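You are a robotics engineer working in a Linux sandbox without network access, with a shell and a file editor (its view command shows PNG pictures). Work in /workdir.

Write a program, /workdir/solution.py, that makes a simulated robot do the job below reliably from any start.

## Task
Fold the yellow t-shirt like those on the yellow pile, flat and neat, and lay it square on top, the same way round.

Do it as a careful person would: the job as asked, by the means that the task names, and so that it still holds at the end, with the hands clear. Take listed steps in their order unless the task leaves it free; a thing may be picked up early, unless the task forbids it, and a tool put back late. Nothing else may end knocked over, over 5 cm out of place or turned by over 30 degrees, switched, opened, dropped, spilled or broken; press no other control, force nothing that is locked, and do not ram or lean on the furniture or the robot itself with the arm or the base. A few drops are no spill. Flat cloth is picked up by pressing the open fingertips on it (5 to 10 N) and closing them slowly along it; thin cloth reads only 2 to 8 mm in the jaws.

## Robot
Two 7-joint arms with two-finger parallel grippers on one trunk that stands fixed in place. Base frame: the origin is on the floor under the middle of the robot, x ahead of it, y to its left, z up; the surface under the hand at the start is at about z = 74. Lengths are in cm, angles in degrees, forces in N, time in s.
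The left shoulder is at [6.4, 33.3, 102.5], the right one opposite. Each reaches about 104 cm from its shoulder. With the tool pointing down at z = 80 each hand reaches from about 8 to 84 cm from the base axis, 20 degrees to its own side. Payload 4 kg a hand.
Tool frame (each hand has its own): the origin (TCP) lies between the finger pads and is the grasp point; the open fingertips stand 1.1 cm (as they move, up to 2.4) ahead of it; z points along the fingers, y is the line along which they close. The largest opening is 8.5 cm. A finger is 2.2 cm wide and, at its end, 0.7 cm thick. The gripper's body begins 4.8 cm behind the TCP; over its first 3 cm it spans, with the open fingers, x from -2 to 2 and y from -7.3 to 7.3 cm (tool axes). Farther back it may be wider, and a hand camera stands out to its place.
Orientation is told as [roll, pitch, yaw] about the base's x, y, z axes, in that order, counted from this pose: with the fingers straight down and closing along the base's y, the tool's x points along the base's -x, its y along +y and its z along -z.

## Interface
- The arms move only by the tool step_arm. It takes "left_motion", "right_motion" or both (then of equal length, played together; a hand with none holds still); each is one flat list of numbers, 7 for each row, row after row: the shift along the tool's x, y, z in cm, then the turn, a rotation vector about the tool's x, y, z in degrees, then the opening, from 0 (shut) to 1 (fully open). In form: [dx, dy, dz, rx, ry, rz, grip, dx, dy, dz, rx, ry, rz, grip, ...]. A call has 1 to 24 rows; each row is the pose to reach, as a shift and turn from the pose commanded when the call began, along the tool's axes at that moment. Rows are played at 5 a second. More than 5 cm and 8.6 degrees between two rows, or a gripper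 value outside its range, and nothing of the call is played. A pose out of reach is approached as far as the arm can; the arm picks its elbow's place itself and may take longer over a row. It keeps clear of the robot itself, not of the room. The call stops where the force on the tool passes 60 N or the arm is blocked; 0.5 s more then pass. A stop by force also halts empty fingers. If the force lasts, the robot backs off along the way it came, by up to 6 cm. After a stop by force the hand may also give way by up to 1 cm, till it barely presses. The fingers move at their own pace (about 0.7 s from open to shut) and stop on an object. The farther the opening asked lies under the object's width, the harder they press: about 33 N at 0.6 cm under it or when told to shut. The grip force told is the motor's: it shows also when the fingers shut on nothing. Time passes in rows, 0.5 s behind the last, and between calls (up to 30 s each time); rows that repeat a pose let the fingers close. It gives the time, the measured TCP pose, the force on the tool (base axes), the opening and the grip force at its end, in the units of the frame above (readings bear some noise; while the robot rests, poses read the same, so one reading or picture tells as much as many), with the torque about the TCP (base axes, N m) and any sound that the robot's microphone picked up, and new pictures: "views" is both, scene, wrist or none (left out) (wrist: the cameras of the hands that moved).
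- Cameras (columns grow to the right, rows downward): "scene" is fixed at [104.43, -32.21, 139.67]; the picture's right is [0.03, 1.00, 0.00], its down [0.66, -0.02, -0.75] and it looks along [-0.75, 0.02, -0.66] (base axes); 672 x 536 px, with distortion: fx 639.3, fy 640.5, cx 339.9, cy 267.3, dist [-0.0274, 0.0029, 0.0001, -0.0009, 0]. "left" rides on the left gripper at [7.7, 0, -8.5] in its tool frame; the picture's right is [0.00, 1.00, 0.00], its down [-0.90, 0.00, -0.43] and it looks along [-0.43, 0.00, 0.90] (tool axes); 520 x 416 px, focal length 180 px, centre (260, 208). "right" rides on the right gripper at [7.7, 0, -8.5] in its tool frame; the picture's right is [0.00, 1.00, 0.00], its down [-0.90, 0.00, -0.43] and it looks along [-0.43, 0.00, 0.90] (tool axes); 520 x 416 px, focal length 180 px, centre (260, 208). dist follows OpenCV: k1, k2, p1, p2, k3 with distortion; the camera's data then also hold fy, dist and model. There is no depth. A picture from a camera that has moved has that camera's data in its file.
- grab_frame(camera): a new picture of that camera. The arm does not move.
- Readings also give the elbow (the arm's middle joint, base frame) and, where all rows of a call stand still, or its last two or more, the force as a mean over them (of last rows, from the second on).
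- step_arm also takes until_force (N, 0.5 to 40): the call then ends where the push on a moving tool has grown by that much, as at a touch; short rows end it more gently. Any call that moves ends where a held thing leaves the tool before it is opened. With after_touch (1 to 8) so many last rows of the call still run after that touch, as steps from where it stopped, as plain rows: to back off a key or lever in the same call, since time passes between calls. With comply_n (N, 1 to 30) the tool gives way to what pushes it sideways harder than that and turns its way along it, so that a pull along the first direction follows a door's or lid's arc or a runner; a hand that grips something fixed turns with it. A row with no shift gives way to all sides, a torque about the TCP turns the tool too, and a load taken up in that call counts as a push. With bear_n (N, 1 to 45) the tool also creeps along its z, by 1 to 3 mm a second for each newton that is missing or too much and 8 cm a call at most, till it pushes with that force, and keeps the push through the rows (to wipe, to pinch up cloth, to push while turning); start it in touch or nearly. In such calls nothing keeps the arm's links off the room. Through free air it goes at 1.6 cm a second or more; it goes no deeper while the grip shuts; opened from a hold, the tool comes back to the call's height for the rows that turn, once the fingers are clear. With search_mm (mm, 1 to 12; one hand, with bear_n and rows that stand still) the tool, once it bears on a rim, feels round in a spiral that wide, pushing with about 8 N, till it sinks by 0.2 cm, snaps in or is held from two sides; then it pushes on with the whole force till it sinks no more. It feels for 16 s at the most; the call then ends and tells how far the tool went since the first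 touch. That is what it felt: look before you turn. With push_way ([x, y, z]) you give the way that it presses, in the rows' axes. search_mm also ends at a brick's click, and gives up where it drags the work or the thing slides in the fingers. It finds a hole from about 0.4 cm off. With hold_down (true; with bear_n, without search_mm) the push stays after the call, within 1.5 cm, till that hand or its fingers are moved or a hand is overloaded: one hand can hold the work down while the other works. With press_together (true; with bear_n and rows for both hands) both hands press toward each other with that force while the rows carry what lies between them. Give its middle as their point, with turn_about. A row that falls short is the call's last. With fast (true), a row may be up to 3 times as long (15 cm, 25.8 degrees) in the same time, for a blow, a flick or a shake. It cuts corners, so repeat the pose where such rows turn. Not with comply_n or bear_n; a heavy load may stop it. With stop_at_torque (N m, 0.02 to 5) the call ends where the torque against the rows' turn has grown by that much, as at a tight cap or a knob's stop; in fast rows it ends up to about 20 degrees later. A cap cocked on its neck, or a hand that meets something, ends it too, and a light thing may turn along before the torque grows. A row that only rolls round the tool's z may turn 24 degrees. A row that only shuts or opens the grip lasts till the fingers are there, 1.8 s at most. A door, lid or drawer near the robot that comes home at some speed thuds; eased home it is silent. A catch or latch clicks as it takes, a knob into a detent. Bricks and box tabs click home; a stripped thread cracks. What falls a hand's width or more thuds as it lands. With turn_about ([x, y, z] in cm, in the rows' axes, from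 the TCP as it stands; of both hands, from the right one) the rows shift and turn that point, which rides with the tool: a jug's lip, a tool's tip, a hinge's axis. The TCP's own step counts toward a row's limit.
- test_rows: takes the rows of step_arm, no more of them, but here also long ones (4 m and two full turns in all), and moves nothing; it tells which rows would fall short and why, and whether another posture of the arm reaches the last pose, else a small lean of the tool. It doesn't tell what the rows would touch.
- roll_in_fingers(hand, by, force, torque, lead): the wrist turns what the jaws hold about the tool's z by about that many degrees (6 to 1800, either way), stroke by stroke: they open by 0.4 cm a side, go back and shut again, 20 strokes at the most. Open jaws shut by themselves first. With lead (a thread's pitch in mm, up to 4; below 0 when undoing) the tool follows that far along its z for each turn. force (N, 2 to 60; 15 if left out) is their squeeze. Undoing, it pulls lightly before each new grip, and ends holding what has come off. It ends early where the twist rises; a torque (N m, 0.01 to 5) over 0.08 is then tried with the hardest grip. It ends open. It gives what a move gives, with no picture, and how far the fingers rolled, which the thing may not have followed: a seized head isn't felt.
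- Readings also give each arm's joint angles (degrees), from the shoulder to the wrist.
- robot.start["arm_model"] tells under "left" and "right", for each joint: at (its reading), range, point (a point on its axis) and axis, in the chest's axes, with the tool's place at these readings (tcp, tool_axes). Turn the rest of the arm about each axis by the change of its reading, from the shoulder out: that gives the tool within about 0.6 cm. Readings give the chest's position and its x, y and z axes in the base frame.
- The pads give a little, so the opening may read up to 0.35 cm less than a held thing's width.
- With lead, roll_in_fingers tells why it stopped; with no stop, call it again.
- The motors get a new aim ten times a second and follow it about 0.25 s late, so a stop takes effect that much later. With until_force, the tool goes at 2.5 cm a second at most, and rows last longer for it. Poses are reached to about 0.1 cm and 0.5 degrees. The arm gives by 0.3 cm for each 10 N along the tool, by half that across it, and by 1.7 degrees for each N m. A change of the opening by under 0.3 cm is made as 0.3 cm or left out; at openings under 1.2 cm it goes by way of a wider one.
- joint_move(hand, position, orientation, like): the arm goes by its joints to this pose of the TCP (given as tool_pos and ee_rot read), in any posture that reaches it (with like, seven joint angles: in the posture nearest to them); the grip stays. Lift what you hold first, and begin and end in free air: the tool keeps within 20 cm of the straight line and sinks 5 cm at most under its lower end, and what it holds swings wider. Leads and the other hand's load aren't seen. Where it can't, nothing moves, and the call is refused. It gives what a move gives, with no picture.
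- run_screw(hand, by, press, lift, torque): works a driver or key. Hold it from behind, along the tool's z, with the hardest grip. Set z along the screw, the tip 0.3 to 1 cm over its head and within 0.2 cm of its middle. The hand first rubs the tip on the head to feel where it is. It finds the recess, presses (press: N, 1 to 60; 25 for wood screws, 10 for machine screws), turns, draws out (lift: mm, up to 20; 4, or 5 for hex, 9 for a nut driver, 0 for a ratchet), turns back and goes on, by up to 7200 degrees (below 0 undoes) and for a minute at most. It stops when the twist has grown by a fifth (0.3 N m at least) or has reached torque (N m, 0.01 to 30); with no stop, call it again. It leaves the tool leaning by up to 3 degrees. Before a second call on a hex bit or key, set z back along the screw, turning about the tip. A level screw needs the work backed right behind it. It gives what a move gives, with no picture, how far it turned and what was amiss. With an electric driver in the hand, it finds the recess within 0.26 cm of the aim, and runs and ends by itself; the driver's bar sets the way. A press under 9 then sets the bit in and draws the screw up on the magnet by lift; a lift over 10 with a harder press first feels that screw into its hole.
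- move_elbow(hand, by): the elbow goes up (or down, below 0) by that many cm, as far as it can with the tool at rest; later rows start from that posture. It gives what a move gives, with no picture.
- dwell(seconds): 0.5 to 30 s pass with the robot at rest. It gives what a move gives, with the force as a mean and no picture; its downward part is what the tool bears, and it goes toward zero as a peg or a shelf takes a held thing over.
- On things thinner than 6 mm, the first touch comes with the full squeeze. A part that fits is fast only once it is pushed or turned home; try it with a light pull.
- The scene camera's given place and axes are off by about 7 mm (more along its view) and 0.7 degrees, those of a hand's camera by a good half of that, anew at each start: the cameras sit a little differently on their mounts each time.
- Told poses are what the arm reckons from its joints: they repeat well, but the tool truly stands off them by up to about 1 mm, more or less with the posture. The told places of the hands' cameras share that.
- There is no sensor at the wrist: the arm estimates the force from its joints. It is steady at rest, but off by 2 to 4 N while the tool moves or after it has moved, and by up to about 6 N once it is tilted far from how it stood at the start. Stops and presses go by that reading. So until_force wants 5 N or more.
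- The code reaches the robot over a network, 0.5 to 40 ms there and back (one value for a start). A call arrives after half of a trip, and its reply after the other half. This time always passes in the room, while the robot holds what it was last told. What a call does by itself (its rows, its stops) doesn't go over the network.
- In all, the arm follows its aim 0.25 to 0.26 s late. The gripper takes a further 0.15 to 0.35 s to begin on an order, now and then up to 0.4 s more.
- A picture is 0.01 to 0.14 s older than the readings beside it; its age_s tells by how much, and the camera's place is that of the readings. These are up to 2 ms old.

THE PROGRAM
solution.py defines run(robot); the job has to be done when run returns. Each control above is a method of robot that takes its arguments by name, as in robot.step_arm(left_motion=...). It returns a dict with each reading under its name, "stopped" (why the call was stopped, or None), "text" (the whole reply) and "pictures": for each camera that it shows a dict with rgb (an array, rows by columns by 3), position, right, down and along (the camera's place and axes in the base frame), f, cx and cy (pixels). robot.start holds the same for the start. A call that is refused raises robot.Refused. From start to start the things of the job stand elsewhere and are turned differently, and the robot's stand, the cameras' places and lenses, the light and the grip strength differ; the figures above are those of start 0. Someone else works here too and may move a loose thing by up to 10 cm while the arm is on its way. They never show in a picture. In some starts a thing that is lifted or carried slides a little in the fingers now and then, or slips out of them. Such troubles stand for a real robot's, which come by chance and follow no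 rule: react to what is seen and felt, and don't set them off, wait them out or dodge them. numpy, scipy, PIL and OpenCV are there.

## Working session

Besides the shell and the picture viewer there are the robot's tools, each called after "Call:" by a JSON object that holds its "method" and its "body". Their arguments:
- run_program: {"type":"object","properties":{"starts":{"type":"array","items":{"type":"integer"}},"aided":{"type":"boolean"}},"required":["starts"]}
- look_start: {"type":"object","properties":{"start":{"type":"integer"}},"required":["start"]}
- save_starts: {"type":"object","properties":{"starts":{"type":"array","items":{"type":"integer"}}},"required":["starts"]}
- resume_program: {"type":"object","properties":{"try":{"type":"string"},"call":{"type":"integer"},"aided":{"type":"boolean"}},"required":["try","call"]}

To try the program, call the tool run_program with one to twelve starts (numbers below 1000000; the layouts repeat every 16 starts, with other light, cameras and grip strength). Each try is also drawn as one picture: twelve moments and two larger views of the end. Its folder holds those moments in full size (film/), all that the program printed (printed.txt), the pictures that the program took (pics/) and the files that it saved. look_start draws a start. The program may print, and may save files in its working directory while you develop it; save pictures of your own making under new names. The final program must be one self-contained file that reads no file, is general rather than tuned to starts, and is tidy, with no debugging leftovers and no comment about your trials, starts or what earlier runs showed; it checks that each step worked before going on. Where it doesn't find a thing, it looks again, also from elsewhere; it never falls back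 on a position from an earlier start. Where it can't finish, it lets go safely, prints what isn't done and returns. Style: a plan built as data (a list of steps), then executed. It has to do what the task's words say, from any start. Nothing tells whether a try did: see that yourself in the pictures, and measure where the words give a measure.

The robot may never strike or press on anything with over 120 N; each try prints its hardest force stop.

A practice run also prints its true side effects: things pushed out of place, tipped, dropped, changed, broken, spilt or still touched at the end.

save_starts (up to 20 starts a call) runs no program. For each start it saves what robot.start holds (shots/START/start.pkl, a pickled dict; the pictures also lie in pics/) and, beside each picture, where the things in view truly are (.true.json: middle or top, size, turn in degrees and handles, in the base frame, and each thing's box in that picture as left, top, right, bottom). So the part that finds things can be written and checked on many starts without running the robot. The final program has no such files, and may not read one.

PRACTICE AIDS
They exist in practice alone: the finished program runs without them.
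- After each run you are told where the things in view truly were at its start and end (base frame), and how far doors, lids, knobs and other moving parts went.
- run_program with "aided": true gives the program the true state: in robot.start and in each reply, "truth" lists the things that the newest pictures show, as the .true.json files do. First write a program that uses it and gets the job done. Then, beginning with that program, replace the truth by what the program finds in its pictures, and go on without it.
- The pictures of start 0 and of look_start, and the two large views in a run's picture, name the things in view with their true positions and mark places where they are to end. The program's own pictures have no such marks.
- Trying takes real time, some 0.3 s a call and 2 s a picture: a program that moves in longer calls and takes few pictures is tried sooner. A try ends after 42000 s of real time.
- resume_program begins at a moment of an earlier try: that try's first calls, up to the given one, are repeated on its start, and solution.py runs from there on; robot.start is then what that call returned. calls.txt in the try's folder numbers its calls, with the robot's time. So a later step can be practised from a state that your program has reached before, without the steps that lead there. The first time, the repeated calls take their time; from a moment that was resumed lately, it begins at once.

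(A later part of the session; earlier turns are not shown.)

```bash
cd /workdir && cat dev/build.sh && wc -l dev/a_head.py dev/b_arm.py dev/c_see.py dev/key.py dev/d_job.py && cat dev/a_head.py dev/key.py dev/b_arm.py
```

```text
cd /workdir && cat dev/a_head.py dev/b_arm.py dev/c_see.py dev/key.py dev/d_job.py > solution.py
   84 dev/a_head.py
  362 dev/b_arm.py
  274 dev/c_see.py
    5 dev/key.py
  942 dev/d_job.py
 1667 total
from collections.abc import Callable
from contextlib import suppress
from dataclasses import dataclass

import cv2
import numpy as np
from scipy.ndimage import map_coordinates
from scipy.optimize import least_squares
from scipy.spatial.transform import Rotation, Slerp
from scipy.stats import theilslopes
LOG = open('log.txt', 'w')  #dev
def log(*a): print(*a, file=LOG, flush=True)  #dev
def r1(x): return np.round(np.asarray(x, float), 1).tolist()  #dev

HANDS = ("left", "right")
TABLE_Z = 74.0
UP = np.array([0.0, 0.0, 1.0])


# ---------------------------------------------------------------- plane geometry

def unit(v):
    return v / (np.linalg.norm(v, axis=-1, keepdims=True) + 1e-9)


def way(degrees):
    """Unit vector(s) in the table's plane."""
    return np.stack([np.cos(np.radians(degrees)), np.sin(np.radians(degrees))], -1)


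def angle(v):
    return np.degrees(np.arctan2(v[..., 1], v[..., 0]))


def wrap(degrees):
    return (degrees + 180) % 360 - 180


def turned(v, degrees):
    return way(angle(v) + degrees)


def turn_between(first, second):
    return wrap(angle(second) - angle(first))


def left_of(v):
    return np.stack([-v[..., 1], v[..., 0]], -1)


def above(xy, height):
    """Point(s) at a height over the table."""
    xy = np.asarray(xy, float)
    return np.concatenate([xy, np.broadcast_to(TABLE_Z + height, xy.shape[:-1])[..., None]], -1)


def over(x):
    return np.maximum(x, 0)


def apart(a, b):
    return np.linalg.norm(a - b, axis=-1)


class Frame:
    """A garment's own axes on the table: y runs toward the collar, x to the right of that."""

    def __init__(self, origin, up):
        self.origin, self.up, self.right = origin, up, -left_of(up)

    def at(self, x, y):
        return self.origin + np.multiply.outer(x, self.right) + np.multiply.outer(y, self.up)

    def own(self, xy):
        return tuple(((xy - self.origin) * axis).sum(-1) for axis in (self.right, self.up))

    def __getitem__(self, index):
        """One or some of a set of frames."""
        return Frame(self.origin[index], self.up[index])


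class Setback(Exception):
    """A step did not work out; the text says how."""

V = {}  #dev
def variants(robot):  #dev
    i = int(round(robot.start['right_tool_pos'][0] * 100)) % 3  #dev
    V.update(opening=[4.8, 4.6, 4.0][i], sym=i == 1, press=[8, 8, 11][i], tuck=0.5, stop=330 if type(robot).__name__ != "Mock" else 2000)  #dev
    log('start', i, V)  #dev


# ---------------------------------------------------------------- the arms

SHOULDER = {"left": np.array([6.2, 33.1, 102.5]), "right": np.array([6.2, -33.1, 102.5])}
UPPER_ARM, FOREARM, HAND = 42.1, 31.4, 33.3     # the hand: from the wrist to the fingertips
TIP = 2.3                                       # nearly shut fingertips stand this far ahead of the TCP
FULL_OPEN = 8.5
FLIP = np.diag([-1.0, 1, -1])                   # the tool's axes where its orientation reads zero
FREE_AIR = TABLE_Z + 17                         # above all that stands on the table
CAMERA = np.array([7.7, 0.0, -8.5 - TIP])       # from the fingertips, in the tool's axes
BULK = np.array([[0, 0, -2, 1.8], [0, 3.5, -7, 2.5], [0, -3.5, -7, 2.5], [0, 0, -13, 5], [0, 0, -22, 5],
                 [0, 0, -33, 6], [7.5, 2, -12, 2.5], [7.5, -2, -12, 2.5], [-3.5, 0, -12, 3]])  # balls
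RADII = np.r_[BULK[:, 3], [5.5] * 7]


def tool(heading, lean=0.0, roll=0.0):
    """Tool axes: the camera faces along the heading, the fingers lean that way and roll to the left."""
    heading, lean, roll = (a[..., None] for a in np.broadcast_arrays(*map(np.radians, (heading, lean, roll))))
    ahead = np.concatenate([np.cos(heading), np.sin(heading), 0 * heading], -1)
    up = np.cos(roll) * UP + np.sin(roll) * np.cross(ahead, UP)
    sine, cosine = np.sin(lean), np.cos(lean)
    return np.stack([cosine * ahead + sine * up, np.cross(ahead, up), sine * ahead - cosine * up], -1)


def heading_of(axes):
    return angle(axes[:2, 1]) + 90


def between(first, second, share):
    return Slerp([0, 1], Rotation.from_matrix([first, second]))(share).as_matrix()


def sag(axes):
    """How far the lowest corner of nearly shut fingers lies under the middle of their tips."""
    return 1.1 * abs(axes[2, 0]) + 2.0 * abs(axes[2, 1])


def heel(axes):
    """From where a leaning finger meets the cloth to the middle of its tip."""
    return axes[:, 0] * (0.8, 0.8, 1.1) * np.clip(axes[2, 0] / 0.3, -1, 1)


def other(hand):
    return HANDS[hand == "left"]


def bearing(hand, point):
    return angle(np.asarray(point)[..., :2] - SHOULDER[hand][:2])


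def arm_joints(hand, tip, fingers):
    """Wrist and (raised) elbow for fingertips at `tip` that point along `fingers`."""
    wrist = tip - HAND * fingers
    line = wrist - SHOULDER[hand]
    far = np.linalg.norm(line, axis=-1, keepdims=True)
    out = line / far
    run = np.clip((far ** 2 + UPPER_ARM ** 2 - FOREARM ** 2) / (2 * far), -UPPER_ARM, UPPER_ARM)
    rise = np.sqrt(UPPER_ARM ** 2 - run ** 2)
    return wrist, SHOULDER[hand] + run * out + rise * unit(UP - out * out[..., 2:])


def upright_joints(hand, tip, axes):
    """About the joint angles with which the arm takes this pose, its elbow raised."""
    wrist, elbow = arm_joints(hand, tip, axes[:, 2])
    sense, own = -1 if hand == "left" else 1, bearing(hand, wrist)
    upper, fore, fingers = (np.degrees(np.arctan2(link[:2] @ way(own), link[2]))
                            for link in (elbow - SHOULDER[hand], wrist - elbow, axes[:, 2]))
    return wrap(np.array([sense * own, upper, 0, fore - upper, 0, fingers - fore, sense * (heading_of(axes) - own)]))


def elbow_out(hand, tip, fingers):
    """How far the elbow stands out from over the shoulder; near zero the arm is apt to turn over."""
    wrist, elbow = arm_joints(hand, tip, fingers)
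    return ((elbow - SHOULDER[hand])[..., :2] * way(bearing(hand, wrist))).sum(-1)


def wrist_bend(hand, tip, fingers):
    wrist, elbow = arm_joints(hand, tip, fingers)
    return np.degrees(np.arccos(np.clip((unit(wrist - elbow) * fingers).sum(-1), -1, 1)))


def strain(hand, tip, fingers):
    """Above zero where the arm cannot take this pose."""
    far = apart(tip - HAND * fingers, SHOULDER[hand])
    return np.max([far - 71.8, 26.5 - far, (wrist_bend(hand, tip, fingers) - 111) / 3], 0)


def within_reach(hand, tip):
    """The point, drawn in level toward the shoulder if the stretched arm does not come so far."""
    out = tip - SHOULDER[hand]
    share = min(1, np.sqrt(over(104 ** 2 - out[2] ** 2)) / np.linalg.norm(out[:2]))
    return SHOULDER[hand] + out * (share, share, 1)


def eased(hand, tip, axes):
    """The axes, tilted no more than the arm needs to hold the fingertips there."""
    if strain(hand, tip, axes[:, 2]) <= 0:
        return axes
    tilts = np.arange(-90, 100, 0.5)
    turns = Rotation.from_rotvec(np.outer(tilts, np.r_[way(bearing(hand, tip) - 90), 0]), degrees=True)
    best = np.argmin(1000 * over(strain(hand, tip, turns.apply(axes[:, 2]))) + np.abs(tilts))
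    return turns[best].as_matrix() @ axes


def lean_table():
    leans = np.array(sorted(range(-20, 92, 2), key=abs))
    out, height = np.meshgrid(np.arange(0.5, 120), np.arange(0, 72, 2), indexing="ij")
    tip = above(np.stack([out, 0 * out], -1) + SHOULDER["left"][:2], height)[:, :, None]
    fine = strain("left", tip, tool(0, leans)[..., 2]) <= -0.5
    return np.where(fine.any(-1), leans[fine.argmax(-1)], 180)


LEANS = lean_table()


def lean_needed(hand, xy, height):
    """Least lean with which the hand reaches these places; 180 where it cannot."""
    return LEANS[np.minimum(apart(xy, SHOULDER[hand][:2]), 119).astype(int), int(min(height, 70) / 2)]


def effort(hand, xy, height=0):
    """A cost for working at these places, which rises steeply toward the end of the reach."""
    lean = np.abs(lean_needed(hand, xy, height))
    if height > 8:
        return over(lean - 60) / 10 + 100 * (lean > 84)
    return (lean / 40) ** 2 + over(lean - 42 - height) / 2 + 100 * (lean > 54 + height)


def body(hand, tip, axes):
    """The centres of the balls (see RADII) that fill gripper and arm."""
    wrist, elbow = arm_joints(hand, tip, axes[..., 2])
    links = [wrist + share * (elbow - wrist) for share in (1 / 3, 2 / 3, 1)]
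    links += [elbow + share * (SHOULDER[hand] - elbow) for share in (0.25, 0.5, 0.75, 1)]
    gripper = tip[..., None, :] + np.einsum("...ij,bj->...bi", axes, BULK[:, :3])
    return np.concatenate([gripper, np.stack(links, -2)], -2)


def room_between(left, right):
    """The gap between two bodies."""
    square = (left ** 2).sum(-1)[..., None] + (right ** 2).sum(-1)[..., None, :] - 2 * left @ np.swapaxes(right, -1, -2)
    return (np.sqrt(over(square)) - RADII - RADII[:, None]).min((-1, -2))


def crowding(left_xy, right_xy, height=0):
    """A cost for the arms being in each other's way with their fingertips at these places."""
    bodies = [body(hand, above(xy, height), tool(bearing(hand, xy), np.minimum(lean_needed(hand, xy, height), 90)))
              for hand, xy in zip(HANDS, (left_xy, right_xy))]
    gap = room_between(*bodies)
    return (over(10 - gap) / 5) ** 2 + over(4 - gap)


# How a hand may stand on a point: the cost of a degree off the heading, the most lean, the most roll.
PINCHING, LOOSE, ALOFT = (1 / 25, 55, 0), (1 / 90, 55, 0), (1 / 60, 86, 75)
LAYING, STACKING = (1 / 20, 55, 30), (1 / 25, 65, 15)


def postures(hand, tip, headings, manner):
    """The best few ways (costs, axes) to stand on a point, near one of these headings."""
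    twisting, most_lean, most_roll = manner
    own = bearing(hand, tip)
    heads = wrap(np.r_[np.arange(-120, 121, 10), np.array(headings) - own])
    head, lean, roll = (a.ravel() for a in np.meshgrid(
        own + heads[np.abs(heads) < 130], np.arange(-24, most_lean, 2), np.arange(-most_roll, most_roll + 1, 15)))
    axes = tool(head, lean, roll)
    fingers = axes[..., 2]
    tilt = np.degrees(np.arccos(-fingers[:, 2]))
    stretch = np.maximum(strain(hand, tip, fingers), strain(hand, tip + 3 * UP, fingers))
    cost = (twisting * np.min([np.abs(wrap(head - h)) for h in headings], 0) + np.abs(head - own) / 300
            + over(np.abs(head - own) - 90) / 10 + tilt / 40 + over(tilt - most_lean + 15) / 6 + np.abs(roll) / (most_roll + 10)
            + 20 * over(stretch + 0.4) + over(28 - wrist_bend(hand, tip, fingers)) / 8 + over(8 - elbow_out(hand, tip, fingers)) / 4)
    order = np.argsort(cost)
    kinds = np.unique((head // 20 * 10000 + lean // 10 * 100 + roll // 15)[order], return_index=True)[1]
    best = order[np.sort(kinds)[:80 if most_roll else 30]]
    return cost[best], axes[best]


def view_pose(hand, xy, height):
    """A pose whose camera, at this height, has the place in the middle of what the fingers leave free."""
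    head, leans = bearing(hand, xy), np.arange(-2, 70, 2)
    axes = tool(head, leans)
    tips = above(xy - np.outer(height * np.tan(np.radians(leans - 6)), way(head)), height) - axes @ CAMERA
    best = np.argmin(100 * over(strain(hand, tips, axes[..., 2]) + 2) + 3 * over(7 - elbow_out(hand, tips, axes[..., 2])) + np.abs(leans - 10))
    return tips[best], axes[best], FULL_OPEN


class Arms:
    """Moves the fingertips of one or both hands along straight legs."""

    def __init__(self, robot):
        self.robot = robot
        self.state = dict(robot.start)
        self.opening = {hand: min(self.width(hand), FULL_OPEN) for hand in HANDS}
        self.opening = {hand: w if w > 2 else 0.0 for hand, w in self.opening.items()}  #dev
        self.calls, self.truths = 0, {}  #dev
        self.note(robot.start)  #dev

    def note(self, reply):  #dev
        for t in reply.get('truth', []):  #dev
            if t['name'] == 'yellow t-shirt': self.truths['shirt'] = t  #dev
            if t['name'].startswith('folded'): self.truths[round((t['centre'][2] - 75) / 2.1)] = t  #dev
  #dev
    def call(self, control, **arguments):
        try:
            reply = getattr(self.robot, control)(**arguments)
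        except self.robot.Refused as refusal:
            raise Setback(f"the robot refused a move ({refusal})") from None
        self.state.update(reply)
        self.calls += 1; self.note(reply)  #dev
        return reply

    def axes(self, hand):
        turn = Rotation.from_euler("xyz", self.state[hand + "_ee_rot"], degrees=True)
        return turn.as_matrix() @ FLIP

    def tip(self, hand):
        return np.array(self.state[hand + "_tool_pos"], float) + TIP * self.axes(hand)[:, 2]

    def span(self):
        return apart(self.tip("left")[:2], self.tip("right")[:2])

    def body(self, hand):
        return body(hand, self.tip(hand), self.axes(hand))

    def width(self, hand):
        return self.state[hand + "_width"]

    def push(self, hand):
        return self.state[hand + "_force"][2]

    def stances(self, tips, headings, manner, near=None):
        """Tool axes for each of these hands on its point, with room between the arms, and like those in `near`."""
        options = {hand: postures(hand, tip, headings[hand], manner) for hand, tip in tips.items()}
        bodies = [body(hand, tips[hand], options[hand][1]) if hand in tips else self.body(hand)[None] for hand in HANDS]
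        costs = [options[hand][0] if hand in tips else np.zeros(1) for hand in HANDS]
        if near:
            costs = [cost + Rotation.from_matrix(near[hand].T @ options[hand][1]).magnitude() ** 2 for hand, cost in zip(HANDS, costs)]
        gap = room_between(bodies[0][:, None], bodies[1][None])
        cost = costs[0][:, None] + costs[1] + over(9 - gap) / 2 + 2 * over(4 - gap)
        best = dict(zip(HANDS, np.unravel_index(np.argmin(cost), cost.shape)))
        return {hand: options[hand][1][best[hand]] for hand in tips}

    def rows(self, legs, fast=False):
        """Cuts legs into rows. A leg maps a hand to (fingertips, axes, opening), None keeping a part;
        it may also name its least number of "rows" and its longest "step"."""
        hands = [hand for hand in HANDS if any(hand in leg for leg in legs)]
        now = {hand: (self.tip(hand), self.axes(hand), self.opening[hand]) for hand in hands}
        rows = {hand: [] for hand in hands}
        shares = np.linspace(0, 1, 21)
        for leg in legs:
            need, moves = np.full(20, leg.get("rows", 1) / 20.01), {}
            for hand in hands:
                start = now[hand]
                goal = [old if new is None else new for new, old in zip((*leg.get(hand, ()), None, None, None), start)]
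                goal[0] = within_reach(hand, goal[0])
                turns = Rotation.from_matrix([start[1]] + [
                    eased(hand, start[0] + s * (goal[0] - start[0]), axes)
                    for s, axes in zip(shares[1:], between(start[1], goal[1], shares[1:]))])
                step = apart(goal[0], start[0]) / 20 / leg.get("step", 13.5 if fast else 4.5)
                swing = np.degrees((turns[1:] * turns[:-1].inv()).magnitude()) / (24 if fast else 8)
                need = np.maximum(need, np.maximum(step, swing))
                moves[hand] = start, goal, Slerp(shares, turns)
                now[hand] = goal[0], turns[-1].as_matrix(), goal[2]
            total = np.r_[0, np.cumsum(need)]
            for s in np.interp(np.linspace(0, total[-1], int(np.ceil(total[-1])) + 1)[1:], total, shares):
                for hand, (start, goal, turns) in moves.items():
                    rows[hand].append((start[0] + s * (goal[0] - start[0]), turns(s).as_matrix(),
                                       start[2] + s * (goal[2] - start[2])))
        return rows

    def clearance(self, rows):
        """The least gap between the arms along these rows."""
        return room_between(*(body(hand, *(np.array([row[i] for row in rows[hand]]) for i in (0, 1)))
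                              if hand in rows else self.body(hand) for hand in HANDS)).min()

    def play(self, rows, **options):
        """Plays rows; tells whether a touch that was asked for ended them."""
        if self.clearance(rows) < 3.5: log('   TIGHT', self.calls + 1, round(self.clearance(rows), 1))  #dev
        for first in range(0, len(next(iter(rows.values()))), 24):
            goals = {}
            for hand, path in rows.items():
                here, axes, flat = np.array(self.state[hand + "_tool_pos"]), self.axes(hand), []
                for goals[hand], aim, self.opening[hand] in path[first:first + 24]:
                    flat += [*(axes.T @ (goals[hand] - TIP * aim[:, 2] - here)),
                             *Rotation.from_matrix(axes.T @ aim).as_rotvec(degrees=True),
                             np.clip(self.opening[hand] / FULL_OPEN, 0, 1)]
                options[hand + "_motion"] = [float(x) for x in flat]
            stopped = self.call("step_arm", **options)["stopped"]
            if stopped and "until_force" in options:
                return True
            if stopped:
                raise Setback(stopped)
            if any(apart(goal, self.tip(hand)) > 2.5 for hand, goal in goals.items()):
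                log('   SHORT', ' '.join(l for l in self.state['text'].split(chr(10)) if not l.startswith(('left_', 'right_', 'chest')))[:400])  #dev
                raise Setback("an arm fell short")
        return False

    def go(self, *legs, **options):
        return self.play(self.rows(legs, options.get("fast")), **options)

    def swing(self, hand, tip, axes):
        """Goes to a pose in free air by the joints, into the posture with the elbow raised, if the robot can."""
        turn = Rotation.from_matrix(axes @ FLIP).as_euler("xyz", degrees=True)
        log('   swing', hand, [round(q) for q in self.state[hand + "_joint angles"]], '->', r1(upright_joints(hand, tip, axes)))  #dev
        with suppress(self.robot.Refused):
            self.state.update(self.robot.joint_move(hand=hand, position=(tip - TIP * axes[:, 2]).tolist(), orientation=turn.tolist(),
                                                    like=upright_joints(hand, tip, axes).tolist()))
            self.calls += 1; log('     done', [round(q) for q in self.state[hand + "_joint angles"]], self.state['clock'], self.state.get('stopped'))  #dev

    def straighten(self, hands, most=30):
        """Raises again an elbow that has drifted aside, and turns back a wrist that has turned over."""
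        for hand in hands:
            joints = self.state[hand + "_joint angles"]
            if self.tip(hand)[2] > FREE_AIR - 1 and (abs(joints[2]) > most or abs(joints[4]) > most + 45 or joints[5] < 0):
                self.swing(hand, self.tip(hand), self.axes(hand))

    def travel(self, goals):
        """Takes empty hands up and quickly through free air, one after the other or by a detour where they would meet."""
        first = {hand: (self.tip(hand) + UP * min(FREE_AIR - self.tip(hand)[2], 12), None, goal[2])
                 for hand, goal in goals.items() if self.tip(hand)[2] < FREE_AIR - 3}
        awkward = [hand for hand, (tip, axes, _) in goals.items()
                   if self.state[hand + "_joint angles"][1] < 7 or elbow_out(hand, tip, axes[:, 2]) < 5]
        if awkward:
            leaving = {hand: goal for hand, goal in goals.items() if hand not in awkward and goal[0][2] > FREE_AIR}
            if first or leaving:
                self.go(first, leaving, fast=True)
            for hand in awkward:
                tip, axes, _ = goals[hand]
                self.swing(hand, tip + over(FREE_AIR - tip[2]) * UP, axes)
            first = {}
        goals = {hand: goal for hand, goal in goals.items()
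                 if apart(goal[0], self.tip(hand)) + abs(goal[2] - self.opening[hand]) > 0.6 or hand not in awkward}
        if len(goals) > 1:
            orders = [[goals]] + [[{hand: goals[hand]} for hand in hands] for hands in (HANDS, HANDS[::-1])]
        else:
            orders = [legs for hand, (tip, *rest) in goals.items() for legs in (
                [goals], [{hand: (above(tip[:2] - 20 * way(bearing(hand, tip)), max(tip[2], FREE_AIR) - TABLE_Z), *rest)}, goals])]
        options = []
        for order in orders:
            options.append(self.rows([first] * bool(first) + order, True))
            if self.clearance(options[-1]) > 5:
                break
        if options:
            self.play(max(options, key=lambda rows: min(self.clearance(rows), 5)), fast=True)
        self.straighten(goals)

    def unwinding(self, hand, goal):
        """A pose on the way to the goal that unwinds the wrist's last joint."""
        model = self.robot.start["arm_model"][hand]
        sense = np.sign(np.dot(model["axis"][6], model["tool_axes"][2]))
        roll = -0.6 * sense * self.state[hand + "_joint angles"][6]
        return (self.tip(hand) + goal[0]) / 2, self.axes(hand) @ Rotation.from_euler("z", roll, degrees=True).as_matrix()

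    def show(self, tag):  #dev
        st = self.state  #dev
        log(f"[{self.calls}] {tag} t={st['clock']}", *[f"\n    {h[0]}: {r1(self.tip(h))} head {wrap(heading_of(self.axes(h))):.0f} lean {np.degrees(np.arcsin(self.axes(h)[2,0])):.0f} roll {np.degrees(np.arcsin(self.axes(h)[2,1])):.0f} F{st[h+'_force']} w{st[h+'_width']} q{[round(q) for q in st[h+'_joint angles']]}" for h in HANDS])  #dev
  #dev
    def tell(self, frame=None):  #dev
        t = self.truths.get('shirt')  #dev
        if not t: return  #dev
        own = lambda P: [r1([*frame.own(np.array(p[:2])), p[2] - 74]) for p in P] if frame else P  #dev
        log('   truth', 'own', own(t['own_corners']), 'neck', own([t['neck']]), 'corners', own(t['corners']), {k: t[k] for k in t if k not in ('own_corners', 'neck', 'corners', 'name', 'box')})  #dev
```

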